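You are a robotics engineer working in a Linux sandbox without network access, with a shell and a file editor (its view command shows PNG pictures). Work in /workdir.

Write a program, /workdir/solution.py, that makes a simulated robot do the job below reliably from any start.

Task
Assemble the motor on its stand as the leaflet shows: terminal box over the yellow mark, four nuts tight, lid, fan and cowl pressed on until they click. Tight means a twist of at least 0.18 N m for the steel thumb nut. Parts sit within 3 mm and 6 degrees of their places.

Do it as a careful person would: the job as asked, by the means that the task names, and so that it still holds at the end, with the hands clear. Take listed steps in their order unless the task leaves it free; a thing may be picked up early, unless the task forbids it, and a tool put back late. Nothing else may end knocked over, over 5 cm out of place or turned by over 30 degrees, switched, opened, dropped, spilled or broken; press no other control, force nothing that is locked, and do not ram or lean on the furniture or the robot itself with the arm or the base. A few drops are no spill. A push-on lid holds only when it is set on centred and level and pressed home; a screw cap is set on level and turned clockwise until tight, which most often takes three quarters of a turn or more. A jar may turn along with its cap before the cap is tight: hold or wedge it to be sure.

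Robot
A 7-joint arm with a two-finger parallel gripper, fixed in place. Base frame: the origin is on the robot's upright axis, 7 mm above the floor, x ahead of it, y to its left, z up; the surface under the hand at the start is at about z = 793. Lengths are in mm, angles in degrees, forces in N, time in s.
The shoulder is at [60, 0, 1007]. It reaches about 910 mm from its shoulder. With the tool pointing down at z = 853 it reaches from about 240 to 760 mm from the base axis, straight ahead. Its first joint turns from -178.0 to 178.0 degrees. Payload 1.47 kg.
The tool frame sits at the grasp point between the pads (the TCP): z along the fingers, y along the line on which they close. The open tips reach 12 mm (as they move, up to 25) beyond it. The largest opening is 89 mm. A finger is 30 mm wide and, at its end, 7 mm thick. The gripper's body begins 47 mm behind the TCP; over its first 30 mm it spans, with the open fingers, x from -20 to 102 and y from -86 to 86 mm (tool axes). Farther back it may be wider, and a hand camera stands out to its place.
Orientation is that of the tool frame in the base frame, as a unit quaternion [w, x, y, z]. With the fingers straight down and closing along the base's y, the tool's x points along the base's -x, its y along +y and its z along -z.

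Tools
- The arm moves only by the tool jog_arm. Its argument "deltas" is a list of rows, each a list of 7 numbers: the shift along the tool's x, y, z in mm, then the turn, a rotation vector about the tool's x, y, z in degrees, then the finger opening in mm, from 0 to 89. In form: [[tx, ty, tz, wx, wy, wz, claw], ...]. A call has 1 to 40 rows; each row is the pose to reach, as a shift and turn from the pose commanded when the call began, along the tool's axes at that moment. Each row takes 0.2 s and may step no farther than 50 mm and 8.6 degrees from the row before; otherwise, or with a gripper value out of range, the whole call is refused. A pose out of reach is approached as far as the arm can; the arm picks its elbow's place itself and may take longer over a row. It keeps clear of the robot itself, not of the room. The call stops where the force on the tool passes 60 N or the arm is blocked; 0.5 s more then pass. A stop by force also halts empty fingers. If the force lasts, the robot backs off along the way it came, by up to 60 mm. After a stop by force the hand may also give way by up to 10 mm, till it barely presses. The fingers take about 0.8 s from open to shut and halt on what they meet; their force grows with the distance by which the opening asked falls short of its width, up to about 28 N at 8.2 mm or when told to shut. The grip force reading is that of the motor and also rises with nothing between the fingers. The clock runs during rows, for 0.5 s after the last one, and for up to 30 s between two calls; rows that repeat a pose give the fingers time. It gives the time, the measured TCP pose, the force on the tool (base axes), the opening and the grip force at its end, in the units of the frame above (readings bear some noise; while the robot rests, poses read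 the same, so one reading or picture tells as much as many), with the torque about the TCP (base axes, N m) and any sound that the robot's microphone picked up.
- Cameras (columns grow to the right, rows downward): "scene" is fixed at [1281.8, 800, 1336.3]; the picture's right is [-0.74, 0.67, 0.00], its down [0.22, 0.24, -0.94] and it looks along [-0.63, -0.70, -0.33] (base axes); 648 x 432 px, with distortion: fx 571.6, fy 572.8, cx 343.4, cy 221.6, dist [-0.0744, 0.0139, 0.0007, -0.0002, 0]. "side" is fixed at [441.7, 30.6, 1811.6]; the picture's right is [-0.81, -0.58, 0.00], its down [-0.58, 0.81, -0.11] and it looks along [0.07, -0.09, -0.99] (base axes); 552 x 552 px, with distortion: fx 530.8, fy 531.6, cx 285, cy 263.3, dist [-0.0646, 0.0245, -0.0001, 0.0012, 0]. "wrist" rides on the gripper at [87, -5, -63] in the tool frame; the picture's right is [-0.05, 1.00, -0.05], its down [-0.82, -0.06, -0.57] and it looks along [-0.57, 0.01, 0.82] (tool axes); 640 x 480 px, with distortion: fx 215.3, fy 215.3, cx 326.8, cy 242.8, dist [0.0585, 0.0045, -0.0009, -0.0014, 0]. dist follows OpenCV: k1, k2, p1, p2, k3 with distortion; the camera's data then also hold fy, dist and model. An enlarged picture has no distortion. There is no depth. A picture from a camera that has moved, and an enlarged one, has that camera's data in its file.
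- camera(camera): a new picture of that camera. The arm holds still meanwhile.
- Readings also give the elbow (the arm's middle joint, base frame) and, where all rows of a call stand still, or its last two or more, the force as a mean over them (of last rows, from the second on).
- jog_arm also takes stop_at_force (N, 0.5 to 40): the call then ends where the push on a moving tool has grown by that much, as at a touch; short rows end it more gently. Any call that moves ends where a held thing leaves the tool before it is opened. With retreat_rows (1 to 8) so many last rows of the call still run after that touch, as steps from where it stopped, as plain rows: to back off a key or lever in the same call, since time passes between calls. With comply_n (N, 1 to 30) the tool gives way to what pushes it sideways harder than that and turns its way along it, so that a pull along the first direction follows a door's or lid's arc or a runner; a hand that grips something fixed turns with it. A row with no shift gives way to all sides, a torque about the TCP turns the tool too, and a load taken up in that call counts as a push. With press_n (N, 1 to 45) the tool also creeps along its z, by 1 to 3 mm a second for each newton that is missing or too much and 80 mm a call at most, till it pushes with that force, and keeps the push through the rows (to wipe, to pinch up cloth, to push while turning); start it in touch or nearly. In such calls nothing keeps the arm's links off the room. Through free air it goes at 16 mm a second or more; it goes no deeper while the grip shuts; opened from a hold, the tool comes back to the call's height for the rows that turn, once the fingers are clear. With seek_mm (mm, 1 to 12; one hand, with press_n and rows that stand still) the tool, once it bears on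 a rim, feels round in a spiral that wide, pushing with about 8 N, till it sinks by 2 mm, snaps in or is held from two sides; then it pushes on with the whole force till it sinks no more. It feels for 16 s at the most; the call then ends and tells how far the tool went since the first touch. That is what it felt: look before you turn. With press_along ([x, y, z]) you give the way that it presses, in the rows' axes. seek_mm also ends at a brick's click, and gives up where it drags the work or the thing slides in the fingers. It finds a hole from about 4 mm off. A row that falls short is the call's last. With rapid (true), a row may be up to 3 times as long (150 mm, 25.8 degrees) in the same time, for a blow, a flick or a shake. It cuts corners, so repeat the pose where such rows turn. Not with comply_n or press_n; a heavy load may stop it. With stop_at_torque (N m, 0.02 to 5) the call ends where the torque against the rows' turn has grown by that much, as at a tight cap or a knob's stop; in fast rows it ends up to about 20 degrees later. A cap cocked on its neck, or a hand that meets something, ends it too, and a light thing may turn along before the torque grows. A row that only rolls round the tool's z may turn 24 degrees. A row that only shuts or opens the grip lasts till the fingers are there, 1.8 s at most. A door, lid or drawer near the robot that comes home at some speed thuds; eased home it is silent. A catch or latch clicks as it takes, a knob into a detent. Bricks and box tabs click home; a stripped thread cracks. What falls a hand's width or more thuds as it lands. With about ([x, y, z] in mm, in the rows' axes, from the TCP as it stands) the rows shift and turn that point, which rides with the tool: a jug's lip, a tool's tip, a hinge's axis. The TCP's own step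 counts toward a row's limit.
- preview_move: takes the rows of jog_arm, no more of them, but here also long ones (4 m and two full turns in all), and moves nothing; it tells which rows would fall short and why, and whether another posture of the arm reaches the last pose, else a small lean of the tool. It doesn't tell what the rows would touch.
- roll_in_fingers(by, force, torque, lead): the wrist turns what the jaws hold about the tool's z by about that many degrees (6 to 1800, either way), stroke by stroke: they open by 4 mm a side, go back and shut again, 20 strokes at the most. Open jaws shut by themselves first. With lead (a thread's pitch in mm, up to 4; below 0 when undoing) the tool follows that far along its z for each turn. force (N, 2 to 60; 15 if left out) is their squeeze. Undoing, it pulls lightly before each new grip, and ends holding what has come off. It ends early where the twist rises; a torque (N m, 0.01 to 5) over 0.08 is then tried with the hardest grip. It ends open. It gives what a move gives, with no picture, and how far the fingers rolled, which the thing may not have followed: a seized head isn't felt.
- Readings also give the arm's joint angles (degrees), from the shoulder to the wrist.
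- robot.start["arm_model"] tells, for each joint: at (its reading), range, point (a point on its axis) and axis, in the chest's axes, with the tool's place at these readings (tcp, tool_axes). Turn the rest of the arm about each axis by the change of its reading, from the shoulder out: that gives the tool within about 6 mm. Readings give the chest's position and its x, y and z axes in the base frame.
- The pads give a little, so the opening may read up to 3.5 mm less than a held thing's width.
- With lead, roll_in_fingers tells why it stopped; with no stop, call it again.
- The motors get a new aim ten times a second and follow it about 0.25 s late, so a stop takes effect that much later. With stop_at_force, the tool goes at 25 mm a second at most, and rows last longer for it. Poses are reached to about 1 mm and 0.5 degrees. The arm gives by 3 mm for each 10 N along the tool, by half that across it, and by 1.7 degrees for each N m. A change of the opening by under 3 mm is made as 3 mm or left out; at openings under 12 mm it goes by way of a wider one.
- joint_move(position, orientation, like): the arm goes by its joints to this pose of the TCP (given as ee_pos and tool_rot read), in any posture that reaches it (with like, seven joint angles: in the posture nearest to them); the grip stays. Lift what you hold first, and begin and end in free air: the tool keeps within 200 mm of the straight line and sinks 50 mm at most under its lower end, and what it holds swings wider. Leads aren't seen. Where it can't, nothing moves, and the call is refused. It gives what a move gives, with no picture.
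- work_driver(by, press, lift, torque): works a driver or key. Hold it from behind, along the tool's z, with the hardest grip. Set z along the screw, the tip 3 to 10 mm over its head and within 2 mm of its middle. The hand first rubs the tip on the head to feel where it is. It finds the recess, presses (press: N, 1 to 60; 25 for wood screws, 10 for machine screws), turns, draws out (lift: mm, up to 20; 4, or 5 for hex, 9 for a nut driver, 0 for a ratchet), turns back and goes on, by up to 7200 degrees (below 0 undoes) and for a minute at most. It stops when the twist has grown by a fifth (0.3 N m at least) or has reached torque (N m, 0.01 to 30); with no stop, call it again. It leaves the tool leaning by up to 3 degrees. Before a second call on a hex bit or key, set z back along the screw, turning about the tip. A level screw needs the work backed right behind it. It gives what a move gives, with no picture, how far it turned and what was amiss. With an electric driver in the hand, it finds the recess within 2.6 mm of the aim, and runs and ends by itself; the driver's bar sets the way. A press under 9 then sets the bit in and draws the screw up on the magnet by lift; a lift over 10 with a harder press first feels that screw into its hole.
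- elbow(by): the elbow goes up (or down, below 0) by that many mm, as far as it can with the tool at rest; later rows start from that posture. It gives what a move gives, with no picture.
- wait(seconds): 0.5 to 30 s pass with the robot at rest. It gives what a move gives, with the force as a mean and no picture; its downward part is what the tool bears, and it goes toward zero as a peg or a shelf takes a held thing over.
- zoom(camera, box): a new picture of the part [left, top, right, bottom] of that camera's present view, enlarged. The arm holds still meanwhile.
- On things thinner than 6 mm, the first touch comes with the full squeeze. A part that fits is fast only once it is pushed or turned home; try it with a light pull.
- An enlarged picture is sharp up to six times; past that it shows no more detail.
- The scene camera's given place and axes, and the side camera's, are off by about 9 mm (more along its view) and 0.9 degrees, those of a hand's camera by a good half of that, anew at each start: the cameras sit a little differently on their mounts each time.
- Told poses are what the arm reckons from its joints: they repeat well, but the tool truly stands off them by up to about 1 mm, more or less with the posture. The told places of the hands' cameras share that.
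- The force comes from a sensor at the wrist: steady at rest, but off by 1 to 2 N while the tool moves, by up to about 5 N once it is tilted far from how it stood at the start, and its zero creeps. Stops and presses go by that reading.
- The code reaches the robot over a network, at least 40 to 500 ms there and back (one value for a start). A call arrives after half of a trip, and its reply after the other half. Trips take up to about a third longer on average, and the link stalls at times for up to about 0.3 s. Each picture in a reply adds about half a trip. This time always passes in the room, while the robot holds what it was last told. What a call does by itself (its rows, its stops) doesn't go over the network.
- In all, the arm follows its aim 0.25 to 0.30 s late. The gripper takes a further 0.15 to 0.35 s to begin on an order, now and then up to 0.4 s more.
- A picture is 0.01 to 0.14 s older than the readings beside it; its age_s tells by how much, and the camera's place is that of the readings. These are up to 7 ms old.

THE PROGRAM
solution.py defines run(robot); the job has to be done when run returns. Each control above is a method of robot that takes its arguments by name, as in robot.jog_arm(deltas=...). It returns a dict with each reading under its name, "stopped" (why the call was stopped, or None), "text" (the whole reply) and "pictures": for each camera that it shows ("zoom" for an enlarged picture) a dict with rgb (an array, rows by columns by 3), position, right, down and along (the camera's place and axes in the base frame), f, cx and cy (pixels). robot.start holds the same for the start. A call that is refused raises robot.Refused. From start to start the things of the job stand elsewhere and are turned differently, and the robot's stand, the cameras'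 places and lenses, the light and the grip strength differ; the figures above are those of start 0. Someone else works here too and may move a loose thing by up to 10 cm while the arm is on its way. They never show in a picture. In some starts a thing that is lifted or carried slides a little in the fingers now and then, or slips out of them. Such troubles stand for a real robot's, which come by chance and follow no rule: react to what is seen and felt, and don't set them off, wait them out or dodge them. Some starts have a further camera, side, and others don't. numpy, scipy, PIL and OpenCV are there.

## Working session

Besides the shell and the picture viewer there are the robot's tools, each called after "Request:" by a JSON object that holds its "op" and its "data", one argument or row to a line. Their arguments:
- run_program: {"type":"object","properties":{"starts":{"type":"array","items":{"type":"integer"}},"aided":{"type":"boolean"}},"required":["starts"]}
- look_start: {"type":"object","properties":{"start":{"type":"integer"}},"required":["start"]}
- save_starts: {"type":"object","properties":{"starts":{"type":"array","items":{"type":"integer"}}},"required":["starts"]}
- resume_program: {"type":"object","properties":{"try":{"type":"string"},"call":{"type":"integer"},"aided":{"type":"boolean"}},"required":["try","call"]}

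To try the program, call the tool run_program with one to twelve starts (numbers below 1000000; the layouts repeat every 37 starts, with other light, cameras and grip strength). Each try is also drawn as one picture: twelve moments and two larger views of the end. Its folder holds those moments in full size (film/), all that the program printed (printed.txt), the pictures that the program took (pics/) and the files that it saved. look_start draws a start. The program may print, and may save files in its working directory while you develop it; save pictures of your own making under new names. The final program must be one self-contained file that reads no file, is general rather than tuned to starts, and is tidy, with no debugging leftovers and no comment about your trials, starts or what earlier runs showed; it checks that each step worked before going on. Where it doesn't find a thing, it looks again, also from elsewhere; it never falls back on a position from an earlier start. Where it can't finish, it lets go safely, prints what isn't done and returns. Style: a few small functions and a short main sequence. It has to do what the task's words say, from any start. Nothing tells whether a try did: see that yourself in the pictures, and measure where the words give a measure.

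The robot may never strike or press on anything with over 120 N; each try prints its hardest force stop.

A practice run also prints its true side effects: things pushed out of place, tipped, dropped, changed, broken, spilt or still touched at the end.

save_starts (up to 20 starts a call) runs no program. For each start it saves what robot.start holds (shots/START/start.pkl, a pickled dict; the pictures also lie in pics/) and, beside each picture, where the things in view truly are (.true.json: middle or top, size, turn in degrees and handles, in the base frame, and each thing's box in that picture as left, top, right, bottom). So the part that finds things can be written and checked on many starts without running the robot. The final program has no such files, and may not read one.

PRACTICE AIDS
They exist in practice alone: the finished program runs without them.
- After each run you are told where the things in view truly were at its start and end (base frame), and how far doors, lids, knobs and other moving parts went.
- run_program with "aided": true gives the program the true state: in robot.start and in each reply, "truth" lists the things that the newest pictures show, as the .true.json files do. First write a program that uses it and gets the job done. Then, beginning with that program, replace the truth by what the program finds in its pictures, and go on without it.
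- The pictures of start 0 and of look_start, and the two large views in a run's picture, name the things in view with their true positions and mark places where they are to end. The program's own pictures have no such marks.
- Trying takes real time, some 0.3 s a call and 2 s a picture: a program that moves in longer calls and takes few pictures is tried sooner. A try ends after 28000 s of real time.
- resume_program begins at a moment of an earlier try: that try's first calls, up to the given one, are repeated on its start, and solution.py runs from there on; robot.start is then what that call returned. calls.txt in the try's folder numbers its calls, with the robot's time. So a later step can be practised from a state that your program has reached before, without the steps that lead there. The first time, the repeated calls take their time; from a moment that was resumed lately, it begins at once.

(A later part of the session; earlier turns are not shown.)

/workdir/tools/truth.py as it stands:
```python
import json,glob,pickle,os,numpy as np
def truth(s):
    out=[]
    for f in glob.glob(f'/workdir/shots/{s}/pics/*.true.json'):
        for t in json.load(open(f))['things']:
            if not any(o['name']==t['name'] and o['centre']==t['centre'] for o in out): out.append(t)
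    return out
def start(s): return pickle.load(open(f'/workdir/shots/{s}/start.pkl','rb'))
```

```bash
cd /workdir && ls src dev tools && cat src/10_geometry.py src/20_shapes.py
```

```text
dev:
base0.py
dbg.py
exp1.py
survey_sol.py

src:
10_geometry.py
20_shapes.py
30_vision.py
35_search.py
40_arm.py
45_eye.py

tools:
build.sh
lib.py
m_hand.py
m_hold.py
m_p2.py
m_parts.py
m_stand.py
m_stand0.py
m_stand2.py
meas.py
mont.py
ortho.py
q.pkl
q2.pkl
truth.py
"""Assembles the motor on its stand, in the order of the leaflet.

Things are found by matching their edges in the wrist camera's pictures. Poses are 4 x 4 matrices in
the base frame; lengths are in mm, angles in degrees, forces in N.
"""
from dataclasses import dataclass
from itertools import product

import cv2
import numpy as np
from scipy.spatial.transform import Rotation


class Trouble(Exception):
    """A step did not go as it should."""


# ---------------------------------------------------------------- poses

UP = np.array([0.0, 0.0, 1.0])


def motion(six):
    """The pose for a shift followed by a rotation vector."""
    pose = np.eye(4)
    pose[:3, :3] = cv2.Rodrigues(np.radians(np.array(six[3:], float)))[0]
    pose[:3, 3] = six[:3]
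    return pose


def six_of(pose):
    return np.r_[pose[:3, 3], Rotation.from_matrix(pose[:3, :3]).as_rotvec(degrees=True)]


def shift(x=0.0, y=0.0, z=0.0):
    return motion([x, y, z, 0, 0, 0])


def turn(x=0.0, y=0.0, z=0.0):
    return motion([0, 0, 0, x, y, z])


def inverse(pose):
    return np.linalg.inv(pose)


def carry(pose, points):
    return np.asarray(points, float) @ pose[:3, :3].T + pose[:3, 3]


def about(point, change):
    """The change, made about a point instead of the origin."""
    return shift(*point) @ change @ shift(*-np.asarray(point, float))


def norm(vectors):
    return np.sqrt(np.sum(np.square(vectors), axis=-1))


def unit(vectors):
    return vectors / (norm(vectors)[..., None] + 1e-9)


def wrap(angle, period=360.0):
    return (angle + period / 2) % period - period / 2


def heading(vector):
    return np.degrees(np.arctan2(vector[1], vector[0]))


def angle_between(a, b):
    return np.degrees(np.arctan2(norm(np.cross(a, b)), np.dot(a, b)))


def grid(centre, radius, step):
    """Points of a level disc."""
    ticks = np.arange(-(radius // step), radius // step + 1) * step
    points = np.stack(np.meshgrid(ticks, ticks, [0.0]), -1).reshape(-1, 3)
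    return centre + points[norm(points) <= radius]
# ---------------------------------------------------------------- shapes

# An edge is a row: point, tangent, the side it is seen from, rod radius, colour channel, polarity.
# Its tone tells what the inner (left) side has more of; polarity 0 takes either way.
ANY, LIGHT, DARK = (0, 0), (0, 1), (0, -1)
RED, NOT_RED, BLUE, NOT_BLUE, YELLOW = (1, 1), (1, -1), (2, 1), (2, -1), (2, -1)
CHANNELS = np.array([[1 / 3, 1 / 3, 1 / 3], [0.5, -0.5, 0], [-0.25, -0.25, 0.5]], np.float32)
STUDS = [(36.8 * a, 36.8 * b) for a, b in ((1, 1), (-1, -1), (-1, 1), (1, -1))]


def ring(radius, z, tone, at=(0, 0), side=0, count=32):
    """A level circle; side 1 is seen on its near half only, side -1 on its far half."""
    angles = (np.arange(count) + 0.3) * 2 * np.pi / count
    return [[at[0] + radius * c, at[1] + radius * s, z, -s, c, 0, side * c, side * s, 0, 0, *tone]
            for c, s in zip(np.cos(angles), np.sin(angles))]


def stroke(start, end, tone, side=0, count=6, rod=0.0):
    start, end = np.array(start, float), np.array(end, float)
    along = unit(end - start)
    return [[*(start + (end - start) * (k + 0.5) / count), *along, *(side * np.cross(along, UP)), rod, *tone]
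            for k in range(count)]


def outline(corners, z, tone, side=0, count=6):
    """A level polygon, anticlockwise."""
    return [edge for a, b in zip(corners, [*corners[1:], corners[0]])
            for edge in stroke([*a, z], [*b, z], tone, side, count)]


def oblong(half_x, half_y, z, tone, at=(0, 0), side=0, count=6):
    corners = [(at[0] + a * half_x, at[1] + b * half_y) for a, b in ((-1, -1), (1, -1), (1, 1), (-1, 1))]
    return outline(corners, z, tone, side, count)


def flanks(radius, low, high, tone, at=(0, 0), count=6):
    """The two outlines of an upright cylinder."""
    ends = [*at, low], [*at, high]
    return stroke(*ends, tone, 0, count, radius) + stroke(*ends[::-1], tone, 0, count, radius)


def turned(edges, rotation):
    edges = np.array(edges, float)
    edges[:, :9] = carry(rotation, edges[:, :9].reshape(-1, 3)).reshape(-1, 9)
    return edges.tolist()


# A solid is an upright prism: middle x and y, half sizes, corner radius, lower and upper z.
def block(half_x, half_y, low, high, at=(0, 0)):
    return [*at, half_x, half_y, 0, low, high]


def drum(radius, low, high, at=(0, 0)):
    return [*at, 0, 0, radius, low, high]


def distance_to(solids, points):
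    """The signed distance of each point from the nearest of the solids."""
    nearest = np.full(points.shape[:-1], np.inf)
    for x, y, half_x, half_y, radius, low, high in solids:
        dx, dy = np.abs(points[..., 0] - x) - half_x, np.abs(points[..., 1] - y) - half_y
        across = np.hypot(np.maximum(dx, 0), np.maximum(dy, 0)) + np.minimum(np.maximum(dx, dy), 0) - radius
        along = np.maximum(low - points[..., 2], points[..., 2] - high)
        outside = np.hypot(np.maximum(across, 0), np.maximum(along, 0))
        nearest = np.minimum(nearest, outside + np.minimum(np.maximum(across, along), 0))
    return nearest


def skin_of(solids, step=4.0):
    """Points on the tops and sides of the solids."""
    def ticks(low, high):
        return np.linspace(low, high, int(np.ceil((high - low) / step)) + 1)

    points = []
    for x, y, half_x, half_y, radius, low, high in solids:
        if radius:
            rim = [(radius * np.cos(a), radius * np.sin(a)) for a in ticks(0, 3 * np.pi * radius) / radius / 1.5]
            top = grid(np.zeros(3), radius, step)[:, :2]
        else:
            top = list(product(ticks(-half_x, half_x), ticks(-half_y, half_y)))
            rim = [(a, b) for a, b in top if abs(a) == half_x or abs(b) == half_y]
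        points += [(x + a, y + b, high) for a, b in top]
        points += [(x + a, y + b, z) for a, b in rim for z in ticks(low, high)]
    return np.array(points, float)


class Shape:
    """A kind of thing, upright on its origin. It looks the same after a turn by period (0: any turn)."""

    def __init__(self, name, period, solids, edges, lean=0):
        self.name, self.period, self.solids = name, period, solids
        self.edges = np.random.default_rng(0).permutation(np.array(turned(edges, turn(x=lean)), np.float32))
        self.skin = carry(turn(x=lean), skin_of(solids, 10.0 if lean else 4.0))
        self.middle = np.array([0, 0, self.skin[:, 2].max() / 2])
        self.radius = norm(self.skin - self.middle).max()


STAND = Shape(
    "stand", 360,
    [block(66, 70, 0, 14), block(46, 46, 14, 47), drum(29.5, 47, 51)] + [drum(3, 47, 144, at) for at in STUDS],
    oblong(35.1, 8.1, 14, YELLOW, (0, -58.95), count=10) + oblong(46.1, 46.1, 46.55, BLUE, side=-1, count=12)
    + ring(29.5, 50.8, NOT_BLUE) + ring(25.8, 53, BLUE) + ring(19.1, 56, NOT_BLUE) + ring(6.8, 51.1, DARK, count=16)
    + sum((flanks(2.97, 60, 124, ANY, at, 5) + ring(2.03, 144.1, ANY, at, count=8) for at in STUDS), []))
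HOLDER = Shape(
    "rotor holder", 90, [block(25, 25, 0, 5), drum(13, 5, 43.3)],
    ring(13, 43.3, ANY) + ring(5.5, 43.1, DARK, count=24) + flanks(13, 8, 40, ANY)
    + oblong(25, 25, 4.5, ANY, side=-1) + oblong(25, 25, 0.5, ANY, side=1))
LEAFLET = Shape(
    "leaflet", 360, [block(210, 152, -3, 0, (0, 157))],
    oblong(32, 34, 0, DARK, (121, 51), count=8) + ring(8, 0, DARK, (-131.5, 90), count=10)
    + ring(8.5, 0, DARK, (-161.5, 68), count=8) + stroke([-73, 31, 0], [-33, 17, 0], DARK)
    + stroke([-33, 17, 0], [-8.5, 41, 0], DARK) + stroke([-32, 92, 0], [-48, 92, 0], DARK, count=3)
    + stroke([-189, 202, 0], [-153, 191.5, 0], DARK) + stroke([-153, 191.5, 0], [-133.5, 213, 0], DARK), lean=60)
BEARING = Shape(
    "ball bearing", 0, [drum(15, 0, 9)],
    ring(12.22, 9, RED, count=40) + ring(8.02, 9, NOT_RED) + ring(6.06, 9, ANY, count=12))
STATOR = Shape(
    "stator", 360, [drum(35.4, 0, 80), block(20, 16, 34, 46, (0, -53)), block(17, 13, 46, 53.5, (0, -53))],
    ring(29.9, 79.8, ANY, count=40) + ring(33, 79.8, ANY, side=-1) + flanks(35.3, 5, 75, ANY)
    + oblong(17.1, 13.1, 53.4, DARK, (0, -53), -1, 8) + oblong(20, 16, 40.3, DARK, (0, -53), 1, 8))
BOARD = Shape(
    "terminal board", 180, [block(14, 10, 0, 17)] + [drum(1.5, 17, 21.6, (x, 0)) for x in (-8.5, 0, 8.5)],
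    oblong(14.05, 10.05, 17, ANY, count=8) + oblong(14, 10, 0, ANY, side=1, count=4)
    + sum((ring(3.05, 18.6, YELLOW, (x, 0), count=14) for x in (-8.5, 0, 8.5)), []))
LID = Shape(
    "terminal box lid", 360, [block(20.2, 16.2, 0, 24.5)],
    outline([(-8.05, -7.05), (8.05, -7.05), (0, 7.1)], 26.2, YELLOW, count=10)
    + oblong(20, 16, 25.4, DARK, side=-1, count=10) + oblong(20.25, 16.25, 0, DARK, side=1, count=8))
ROTOR = Shape(
    "rotor", 0, [drum(4.8, 0, 138.5), drum(7, 38, 95), drum(18.5, 44, 88)],
    flanks(18.55, 49, 83, DARK, count=10) + flanks(4.8, 3, 37, ANY, count=8) + flanks(4.8, 97, 135, ANY, count=8)
    + ring(18.5, 49, DARK, side=1) + ring(18.5, 83, LIGHT, side=1))
SHIELD = Shape(
    "end shield", 90,
    [drum(33, 0, 17.2), drum(31, 17, 18.8)] + [drum(9, 6.5, 12.7, (k * x, k * y)) for x, y in STUDS for k in (0.75, 1)],
    ring(5.95, 18.75, NOT_BLUE, side=1, count=16) + ring(33, 17.15, BLUE, side=-1, count=40)
    + sum((ring(3.73, 12.7, ANY, at, count=10) + ring(8.95, 12.7, BLUE, at, -1, 14)
           + ring(8.95, 6.55, BLUE, at, 1, 14) for at in STUDS), []))
NUT = Shape(
    "thumb nut", 0, [drum(7, 0, 5), drum(11.7, 5, 15.3)],
    ring(3.3, 16, DARK) + ring(11.2, 15.8, ANY) + ring(11.7, 5.3, ANY, side=1, count=20))
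FAN = Shape(
    "cooling fan", 45, [drum(29, 0, 2), drum(9, 2, 23.4), block(28.5, 0.8, 2, 10.3), block(0.8, 28.5, 2, 10.3)],
    ring(9.03, 23, ANY, side=-1) + ring(8.3, 24, ANY, side=1) + ring(29.05, 1.9, ANY) + flanks(9.05, 12, 22, ANY, count=3)
    + sum((turned(stroke([11, y, 10.35], [28, y, 10.35], ANY, count=3), turn(z=angle))
           for angle in range(0, 360, 45) for y in (-0.82, 0.82)), []))
COWL = Shape(
    "fan cowl", 0, [drum(35.4, 0, 38)],
    ring(35.47, 37.9, BLUE, side=-1, count=48) + ring(35.4, 0, BLUE, side=1) + flanks(35.45, 3, 36, BLUE)
    + ring(28.97, 39.4, NOT_BLUE, side=1) + ring(23.6, 39.4, BLUE, side=-1) + ring(20.45, 39.4, NOT_BLUE, side=1)
    + ring(15.07, 39.4, BLUE, side=-1, count=20))


@dataclass(eq=False)
class Thing:
    shape: Shape
    pose: np.ndarray

    @property
    def middle(self):
        return carry(self.pose, self.shape.middle)

    @property
    def skin(self):
        return carry(self.pose, self.shape.skin)


def tip_reach(opening):
    """How far the finger tips stand beyond the TCP: they swing on 55 mm links."""
    return np.sqrt(55 ** 2 - (opening / 2 - 9) ** 2) - 30


def hand_solids(opening):
    """The fingers, their links, the body, the camera and the wrist, in the tool frame."""
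    tip, inner = tip_reach(opening), opening / 2
    finger = [(15.5, 7, 14, 0), (15.5, 14, 41, 14), (15.5, 18, 52, 40), (13, 25, 58, 50), (13, 32, 72, 57),
              (7, 53 - 0.11 * opening, 110, 66)]
    return [block(half_x, thick / 2, tip - back, tip - front, (0, side * (inner + thick / 2)))
            for half_x, thick, back, front in finger for side in (-1, 1)] + [
        block(23, 51, -80, -47), block(38, 51, -150, -80), block(27, 16, -128, -68, (-28, 0)),
        block(42, 20, -130, -50, (70, 0)), drum(48, -295, -150)]
```

```bash
cd /workdir && cat src/30_vision.py src/35_search.py
```

```text
# ---------------------------------------------------------------- pictures

def camera_pose(picture):
    axes = np.column_stack([picture["right"], picture["down"], picture["along"]])
    return motion([*picture["position"], *Rotation.from_matrix(axes).as_rotvec(degrees=True)])


class View:
    """An undistorted picture, with its camera and the (pose, solids) pairs that may block its sight."""

    def __init__(self, picture, correction, screens):
        self.told = camera_pose(picture)
        self.pose = self.told @ correction
        self.focal, self.centre = picture["f"], complex(picture["cx"], picture["cy"])
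        self.tones = np.log(picture["rgb"].astype(np.float32) + 20) @ CHANNELS.T
        self.screens = screens
        self.picture = picture  #DBG

    def project(self, points):
        """Pixels as complex numbers: column + i row."""
        seen = carry(inverse(self.pose), points)
        return (seen[..., 0] + 1j * seen[..., 1]) / np.maximum(seen[..., 2], 1) * self.focal + self.centre

    def shows(self, pixels, margin=2):
        rows, columns = self.tones.shape[:2]
        return ((pixels.real >= margin) & (pixels.real < columns - 1 - margin)
                & (pixels.imag >= margin) & (pixels.imag < rows - 1 - margin))

    def scale_at(self, point):
        """Pixels to the mm."""
        return self.focal / max(carry(inverse(self.pose), point)[2], 30)

    def slopes(self, blur):
        """The gradient of each channel as a complex number, levelling off at 1 on a clear edge."""
        smooth = cv2.GaussianBlur(self.tones, (0, 0), blur)
        slope = (cv2.Sobel(smooth, -1, 1, 0) + 1j * cv2.Sobel(smooth, -1, 0, 1)) * np.float32(blur / 8)
        return slope / (np.abs(slope) + np.array([0.02, 0.04, 0.04], np.float32))

    def blocked(self, points, screens):
        """Which points lie behind one of the screens."""
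        steps = np.r_[0.8, 1.6, np.arange(2.5, 40, 1.5), np.arange(40, 420, 3.0)]
        sight = self.pose[:3, 3] - points
        steps = steps[steps < norm(sight).max() - 30]
        rays = points[:, None] + unit(sight)[:, None] * np.minimum(steps, norm(sight)[:, None] - 30)[..., None]
        hidden = np.zeros(len(points), bool)
        for pose, solids in screens:
            hidden |= (distance_to(solids, carry(inverse(pose), rays)) < -0.35).any(axis=1)
        return hidden


def sample(image, pixels):
    return cv2.remap(image, pixels.real.astype(np.float32), pixels.imag.astype(np.float32), cv2.INTER_LINEAR,
                     borderMode=cv2.BORDER_REPLICATE)


def trace(view, poses, edges):
    """Pixels, inward normals and visibility of the edges, for poses in the camera's frame."""
    axes = np.swapaxes(poses[..., :3, :3], -1, -2)
    points = edges[:, 0:3] @ axes + poses[..., None, :3, 3]
    tangents, sides, rods = edges[:, 3:6] @ axes, edges[:, 6:9] @ axes, edges[:, 9:10]
    if rods.any():
        toward = np.sum(points * tangents, -1, keepdims=True) * tangents - points
        lean = np.minimum(rods / (norm(toward)[..., None] + 1e-6), 1)
        toward = unit(toward)
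        points = points + rods * (lean * toward + np.sqrt(1 - lean ** 2) * np.cross(tangents, toward))
    flat = (points[..., 0] + 1j * points[..., 1]) / np.maximum(points[..., 2], 1)
    along = tangents[..., 0] + 1j * tangents[..., 1] - flat * tangents[..., 2]
    pixels = flat * view.focal + view.centre
    return pixels, -1j * along / (np.abs(along) + 1e-9), np.sum(sides * points, -1) <= 0, points


def edges_in_sight(view, shape, pose):
    pixels, _, facing, points = trace(view, inverse(view.pose) @ pose, shape.edges)
    hidden = view.blocked(carry(view.pose, points), view.screens + [(pose, shape.solids)] * (shape is not LEAFLET))
    return shape.edges[facing & view.shows(pixels) & ~hidden]


def nearest_edges(view, pixels, normals, edges, span):
    """The best edge of the picture within span pixels along each normal, and how clear it is (0 to 1)."""
    offsets = np.linspace(-1, 1, 25)
    gap = max(0.8, span / 10)
    smooth = cv2.GaussianBlur(view.tones, (0, 0), gap)
    line = pixels[:, None] + normals[:, None] * offsets * span
    rows = np.arange(len(edges))
    rise = sum(sample(smooth, line + normals[:, None] * (gap + aside)) - sample(smooth, line - normals[:, None] * (gap - aside))
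               for aside in (-2j, 0, 2j))[rows, :, edges[:, 10].astype(int)] / 3
    rise = np.where(edges[:, 11:12] == 0, np.abs(rise), np.maximum(rise * edges[:, 11:12], 0))
    before, here, after = rise[:, :-2], rise[:, 1:-1], rise[:, 2:]
    clear = np.where((here >= before) & (here > after), here ** 2 / (here ** 2 + 0.02 ** 2), 0)
    best = (clear * here ** 0.3 * (1 - 0.6 * offsets[1:-1] ** 2)).argmax(axis=1)
    before, here, after = before[rows, best], here[rows, best], after[rows, best]
    between = np.clip((after - before) / (2 * (2 * here - before - after) + 1e-9), -0.5, 0.5)
    return line[rows, best + 1] + normals * between * span / 12, clear[rows, best]


def adjust(shape, views, relative, spread, spans):
    """Finds the values for which relative(values, view), the pose in the camera, fits the pictures.

    spread is how far each value is likely to be from 0. Gives the values and the share of edges matched.
    """
    spread = np.array(spread, float)
    values, free = np.zeros(len(spread)), np.flatnonzero(spread)
    sights = [(view, edges_in_sight(view, shape, view.pose @ relative(values, view))) for view in views]
    sights = [(view, edges) for view, edges in sights if len(edges) >= 12]
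    if not sights:
        return values, 0.0
    for span in spans:
        misses, slopes, weights = [], [], []
        for view, edges in sights:
            pixels, normals, _, points = trace(view, relative(values, view), edges)
            scale = view.focal / max(np.median(points[:, 2]), 30)
            found, clear = nearest_edges(view, pixels, normals, edges, max(span * scale, 2))
            nudged = [trace(view, relative(values + 0.01 * np.eye(len(values))[k], view), edges)[0] for k in free]
            slopes.append(((np.array(nudged) - pixels) / normals).real.T / 0.01 / scale)
            misses.append(((found - pixels) / normals).real / scale)
            weights.append(clear)
        miss, slope, clear = np.concatenate(misses), np.concatenate(slopes), np.concatenate(weights)
        step, slack = np.zeros(len(free)), max(span / 4, 0.4 / scale)
        for widen in (3, 2, 1, 1, 1):
            weight = clear / (1 + ((miss - slope @ step) / (slack * widen)) ** 2) ** 2 / (2 * slack) ** 2
            step = np.linalg.solve(slope.T @ (slope * weight[:, None]) + np.diag(spread[free] ** -2),
                                   slope.T @ (weight * miss) - values[free] / spread[free] ** 2)
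        values[free] += step
    return values, float(np.mean(clear * (np.abs(miss - slope @ step) < max(0.4, 0.8 / scale))))


def fit(shape, pose, views, spread, span=3.0):
    """Refines a pose. spread tells how far it may be off along and about the base's axes."""
    for spans in ((span, span, span / 2), (min(span, 1.5), 1.0, 0.7, 0.7)):
        middle, start = carry(pose, shape.middle), pose
        values, match = adjust(shape, views, lambda six, view: inverse(view.pose) @ about(middle, motion(six)) @ start,
                               spread, spans)
        pose = about(middle, motion(values)) @ start
    DBG.fit(shape, pose, views, match)  #DBG
    return pose, match


def calibrate(stand, views, correction):
    """The stand's pose and the correction to the camera's told pose that fit all views together."""
    for spans in ((14, 14, 10, 10, 7), (7, 5, 4, 3, 2), (2, 1.5, 1, 0.7, 0.7)):
        def relative(values, view):
            return inverse(view.told @ correction @ motion(values[6:])) @ stand @ motion(values[:6])

        values, match = adjust(STAND, views, relative, [20, 20, 20, 0, 0, 10, 5, 5, 5, 0.7, 0.7, 0.7], spans)
        stand, correction = stand @ motion(values[:6]), correction @ motion(values[6:])
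    for view in views:
        view.pose = view.told @ correction
    DBG.fit(STAND, stand, views, match)  #DBG
    return stand, correction, match
def likeness(view, slopes, poses, edges):
    """For each pose in the camera's frame, how well the edges agree with the picture's slopes."""
    scores = []
    for batch in np.array_split(poses.astype(np.float32), len(poses) * len(edges) // 20000 + 1):
        pixels, normals, facing, _ = trace(view, batch, edges)
        shown = view.shows(pixels) & facing
        pixels = (pixels + np.complex64(0.5 + 0.5j)) * shown
        slope = slopes[pixels.imag.astype(int), pixels.real.astype(int), edges[:, 10].astype(int)] * normals.conj()
        agreement = np.where(edges[:, 11] == 0, np.abs(slope.real), slope.real * edges[:, 11]) - 0.7 * np.abs(slope.imag)
        scores.append(np.sum(agreement * shown, axis=1) / np.maximum(facing.sum(axis=1), 1))
    return np.concatenate(scores)


def candidates(shape, rests, view, centre, radius, count):
    """The likeliest poses of a shape that rests in one of these ways on a level disc."""
    step, camera = np.clip(shape.radius / 9, 3.0, 9.0), inverse(view.pose)
    swing = min(20.0, 80 * step / shape.radius)
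    blur = max(1.0, 0.55 * step * view.scale_at(centre))
    places = grid(centre, radius, step)
    places = places[view.shows(view.project(places + shape.middle))]
    slopes, poses = view.slopes(blur), []
    for rest, yaw in product(rests, np.arange(0, shape.period or (360 if rests[0][2, 2] ** 2 < 0.99 else 1), swing)):
        tries = np.tile(camera @ turn(z=yaw) @ rest, (len(places), 1, 1))
        tries[:, :3, 3] += places @ camera[:3, :3].T
        poses.extend(tries[np.argsort(-likeness(view, slopes, tries, shape.edges[:28]))[:len(tries) // 70 + 10]])
    poses = np.reshape(poses, (-1, 4, 4))
    poses = view.pose @ poses[np.argsort(-likeness(view, slopes, poses, shape.edges))]
    nudges = np.array([motion([x * step, y * step, 0, 0, 0, yaw * swing])
                       for x, y, yaw in product(np.linspace(-0.8, 0.8, 5), repeat=3)])
    slopes, found = view.slopes(max(0.8, blur / 2.5)), []
    while len(poses) and len(found) < 5 * count:
        middles = poses[:, :3, :3] @ shape.middle + poses[:, :3, 3]
        tries = shift(*middles[0]) @ nudges @ shift(*-middles[0]) @ poses[0]
        scores = likeness(view, slopes, camera @ tries, shape.edges)
        found.append((scores.max(), tries[scores.argmax()]))
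        poses = poses[(norm(middles - middles[0]) > 2.5 * step) | (norm(poses[:, :3, 0] - poses[0, :3, 0]) > 0.4)]
    found.sort(key=lambda entry: -entry[0])
    DBG.scores = [score for score, _ in found]  #DBG
    return [pose for score, pose in found[:count] if score > 0.12]
```

```bash
cd /workdir && cat src/40_arm.py src/45_eye.py dev/dbg.py tools/lib.py tools/build.sh
```

```text
# ---------------------------------------------------------------- the arm

SHOULDER = np.array([60.0, 0.0, 1007.0])
UPPER_ARM, FOREARM, WRIST_OFFSET, HAND_LENGTH = 297.7, 351.2, 76.0, 246.7
FULL_STRETCH, ROLL_LIMIT, WIDE_OPEN = 642.0, 165.0, 89.0
DOWN = turn(x=180)


def bearing_of(point):
    return heading(point - SHOULDER)


def stretch_of(tool):
    """The distance from shoulder to wrist that a pose of the tool takes."""
    hub = carry(inverse(tool), SHOULDER) + [0, 0, HAND_LENGTH]
    return np.hypot(hub[2], norm(hub[:2]) - WRIST_OFFSET)


def posture_of(tool):
    """The elbow, the wrist and the last joint's angle for a pose of the tool, with the elbow up."""
    axis = tool[:3, 2]
    hub = tool[:3, 3] - HAND_LENGTH * axis
    outward = hub - SHOULDER
    offset = unit(outward - (outward @ axis) * axis)
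    for _ in range(4):
        wrist = hub - WRIST_OFFSET * offset
        line, span = unit(wrist - SHOULDER), min(norm(wrist - SHOULDER), UPPER_ARM + FOREARM - 1)
        across = unit(np.cross(UP, line))
        run = (span ** 2 + UPPER_ARM ** 2 - FOREARM ** 2) / (2 * span)
        elbow = SHOULDER + run * line + np.sqrt(max(UPPER_ARM ** 2 - run ** 2, 0)) * np.cross(line, across)
        forearm = carry(turn(*12.75 * across), unit(wrist - elbow))
        bend = forearm - (forearm @ axis) * axis
        offset = unit(0.15 * offset + bend * np.sign(bend @ offset))
    return elbow, wrist, -heading(offset @ tool[:3, :3])


def attitude_of(tool, last_joint=None):
    """The tool's lean (two numbers) and roll, seen from the shoulder."""
    local = turn(z=-bearing_of(tool[:3, 3])) @ tool
    lean = unit(np.cross(-UP, local[:3, 2])) * angle_between(-UP, local[:3, 2])
    near = -(posture_of(tool)[2] if last_joint is None else last_joint)
    return np.r_[lean[:2], near + wrap(heading((turn(*-lean) @ local)[:3, 0]) - near)]


def tool_at(point, attitude):
    point = np.asarray(point, float)
    return shift(*point) @ turn(z=bearing_of(point)) @ turn(*attitude[:2]) @ turn(z=attitude[2]) @ DOWN


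def within_reach(tool):
    """The pose, leaning outward as far as the arm's length calls for."""
    axis = unit(np.cross(tool[:3, 3] - SHOULDER, UP))
    for _ in range(70):
        if stretch_of(tool) <= FULL_STRETCH:
            break
        tool = about(tool[:3, 3], turn(*axis)) @ tool
    return tool


def steps_between(start, end, step=45.0, swing=8.0):
    six = six_of(inverse(start) @ end)
    count = int(max(norm(six[:3]) / step, norm(six[3:]) / swing)) + 1
    return [start @ motion(six * (k + 1) / count) for k in range(count)]


class Arm:
    """Moves the tool to poses in the base frame, keeping track of the pose that is commanded (aim)."""

    def __init__(self, robot):
        self.robot = robot
        self.note(robot.start)
        self.reset_aim()
        self.claw = min(self.opening, WIDE_OPEN)
        self.clicks = 0

    def note(self, reply):
        w, x, y, z = reply["tool_rot"]
        self.pose = motion([*reply["ee_pos"], *Rotation.from_quat([x, y, z, w]).as_rotvec(degrees=True)])
        self.force = np.array(reply.get("mean force", reply["contact_force"]))
        self.torque = np.array(reply["ft_torque"])
        self.opening, self.joints, self.text = reply["opening"], reply["joint angles"], reply["text"]
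        self.stopped, self.heard = bool(reply["stopped"]), reply.get("heard")

    def reset_aim(self):
        self.aim, self.readings = self.pose, 1

    def rows_for(self, poses):
        return [[*map(float, six_of(inverse(self.aim) @ pose)), float(self.claw)] for pose in poses]

    def jog(self, poses, **options):
        """One call through these poses. Tells whether it came to their end."""
        self.note(self.robot.jog_arm(deltas=self.rows_for(poses), **options))
        self.clicks += any(sound in str(self.heard) for sound in ("snap", "click"))
        if self.stopped or "out of reach" in self.text or "press_n" in options:
            self.reset_aim()
            return False
        self.aim = poses[-1]
        return True

    def follow(self, poses, step=45.0):
        """Goes through the poses in free air."""
        path = [pose for start, end in zip([self.aim, *poses], poses) for pose in steps_between(start, end, step)]
        while path:
            wide = [k for k, row in enumerate(self.rows_for(path[:40])) if norm(row[3:6]) > 160]
            count = min(wide + [40])
            if not self.jog(path[:count]):
                raise Trouble("the arm did not get through: " + self.text.splitlines()[-1])
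            path = path[count:]
        self.readings += 1
        self.aim = self.aim @ motion(six_of(inverse(self.aim) @ self.pose) / min(self.readings, 6))

    def move(self, pose, step=45.0):
        self.follow([pose], step)

    def rise(self, height, step=45.0):
        self.follow([within_reach(shift(z=height * share) @ self.aim) for share in (0.5, 1)], step)

    def route(self, goal, height):
        """Up to that height, across and down, with the last joint kept inside its range."""
        start, end = self.aim[:3, 3], goal[:3, 3]
        first, last = attitude_of(self.aim, self.joints[6]), attitude_of(goal)
        count = int(max(norm(end[:2] - start[:2]) / 40, norm(last - first) / 6.5)) + 1
        low, high = np.r_[start[:2], max(height, start[2])], np.r_[end[:2], max(height, end[2])]
        across = [tool_at(low + (high - low) * share, first + (last - first) * share)
                  for share in np.linspace(0, 1, count + 1)]
        lift, sink = steps_between(self.aim, across[0])[:-1], steps_between(across[-1], goal)[:-1]
        return [within_reach(pose) for pose in lift + across + sink] + [goal]

    def grip(self, opening):
        self.claw = float(np.clip(opening, 0, WIDE_OPEN))
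        self.jog([self.aim] * 3)

    def feel(self, way, force, step=2.0):
        """Moves along a way in the base frame until it meets that force. Tells whether it did."""
        start, readings = self.aim, self.readings
        if self.jog(steps_between(start, shift(*way) @ start, max(step, norm(way) / 39)), stop_at_force=force):
            return False
        if not self.stopped:
            raise Trouble("out of reach")
        along = unit(np.array(way, float))
        self.aim, self.readings = shift(*along * ((self.pose - start)[:3, 3] @ along)) @ start, readings
        return True

    def settle(self, tool):
        """Goes by the joints to a pose in free air, ending with the elbow up."""
        x, y, z, w = map(float, Rotation.from_matrix(tool[:3, :3]).as_quat())
        like = [float(bearing_of(tool[:3, 3])), 0, 0, 110, 0, 70, float(posture_of(tool)[2])]
        self.note(self.robot.joint_move(position=tool[:3, 3].tolist(), orientation=[w, x, y, z], like=like))
        self.reset_aim()
class Eye:
    """The wrist camera."""

    def __init__(self, robot, arm):
        self.robot, self.arm = robot, arm
        self.lens = robot.camera(camera="wrist")["pictures"]["wrist"]
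        self.mount = inverse(arm.pose) @ camera_pose(self.lens)
        self.correction = np.eye(4)

    def post(self, point, height, lean=15.0, roll=0.0):
        """A pose of the tool that has the camera about this high over a point, which the fingers leave in sight."""
        tool = tool_at(point, [0, -lean, roll])
        sight = carry(turn(y=-17), UP) * height + self.mount[:3, 3]
        for _ in range(3):
            tool = within_reach(shift(*point - carry(tool, sight)) @ tool)
        return tool

    def view(self, point, radius, screens=()):
        """An enlarged picture of what lies within the radius of a point."""
        seen = carry(inverse(self.arm.pose @ self.mount @ self.correction), point)
        depth, focal, size = max(seen[2], 30), self.lens["f"], np.array(self.lens["rgb"].shape[1::-1])
        flat = seen[:2] / depth
        half = size * min(0.5, radius * focal * norm(seen) / depth ** 2 / size[1])
        pixel = flat * (1 + self.lens.get("dist", [0])[0] * flat @ flat) * focal + [self.lens["cx"], self.lens["cy"]]
        pixel = np.clip(pixel, half, size - half)
        reply = self.robot.zoom(camera="wrist", box=[int(value) for value in np.r_[pixel - half, pixel + half]])
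        hand = (self.arm.pose, hand_solids(self.arm.opening)[:13])
        return View(reply["pictures"]["zoom"], self.correction, [hand, *screens])
import os, pickle, time, sys
np.set_printoptions(precision=2, suppress=True, linewidth=200)
class _Dbg:
    n=0; calls=0; on=True; t0=time.time(); truth=None; quiet=0; out='.'
    def log(s,*a): print('[%d]'%s.calls,*a,flush=True)
    def fit(s,shape,pose,views,match):
        if not s.on or s.quiet: return
        s.n+=1; os.makedirs(s.out+'/fit',exist_ok=True)
        s.log('fit%03d'%s.n,shape.name,pose[:3,3],'yaw %.1f tilt %.1f match %.2f'%(heading(pose[:3,0]),angle_between(pose[:3,2],UP),match))
        for k,v in enumerate(views[-2:]):
            im=v.picture['rgb'][...,::-1].copy(); e=edges_in_sight(v,shape,pose)
            if len(e):
              for u in trace(v,inverse(v.pose)@pose,e)[0]: cv2.circle(im,(int(u.real*16),int(u.imag*16)),22,(0,255,0),-1,cv2.LINE_AA,4)
            cv2.imwrite(s.out+'/fit/%03d_%d_c%d.jpg'%(s.n,k,s.calls),im)
DBG=_Dbg()
_STD=('stopped','text','clock','ee_pos','tool_rot','contact_force','ft_torque','opening','grasp_force','joint angles','elbow',"joints allow a turn about the tool's z of",'chest position','chest axes','truth','pictures','arm_model','mean force')
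class Spy:
    def __init__(s,r): s._r=r; s.start=r.start; s.Refused=r.Refused; s._f=open('trace.txt','w'); DBG.truth=r.start.get('truth')
    def __getattr__(s,n):
        f=getattr(s._r,n)
        def g(**kw):
            r=f(**kw); DBG.calls+=1
            if r.get('truth'): DBG.truth=r['truth']
            k={a:b for a,b in kw.items() if a!='deltas'}
            if 'deltas' in kw: k['n']=len(kw['deltas']); k['d']=np.round(kw['deltas'][-1],1).tolist()
            ex={a:str(b)[:150] for a,b in r.items() if a not in _STD}
            if 'ee_pos' in r:
                print(DBG.calls,n,k,'->',r['clock'],r['ee_pos'],'F',r.get('mean force',r['contact_force']),r['ft_torque'],'o',r['opening'],r['grasp_force'],[round(j) for j in r['joint angles']],ex,file=s._f,flush=True)
                ex={a:b for a,b in ex.items() if 'changed by as much' not in b}
                if ex: DBG.log('   !',n,ex)
            else: print(DBG.calls,n,k,r['text'][:150] if n!='zoom' else '',file=s._f,flush=True)
            return r
        return g
import glob,json,sys,os
_src=''
for f in sorted(glob.glob('/workdir/src/*.py'))+['/workdir/dev/dbg.py']:
    exec(compile(open(f).read(),f,'exec'),globals())
sys.path.insert(0,'/workdir/tools')
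from truth import truth,start
from mont import mont
def loadpic(p):
    d=json.load(open(p[:-4]+'.json')); d=dict(d); d['rgb']=cv2.imread(p)[...,::-1].copy(); return d
DBG.out='/workdir/tmp'
#!/bin/bash
cd /workdir; for f in src/[1-4]*.py dev/dbg.py dev/exp1.py; do cat $f; echo; echo; done > solution.py; cat >> solution.py
```

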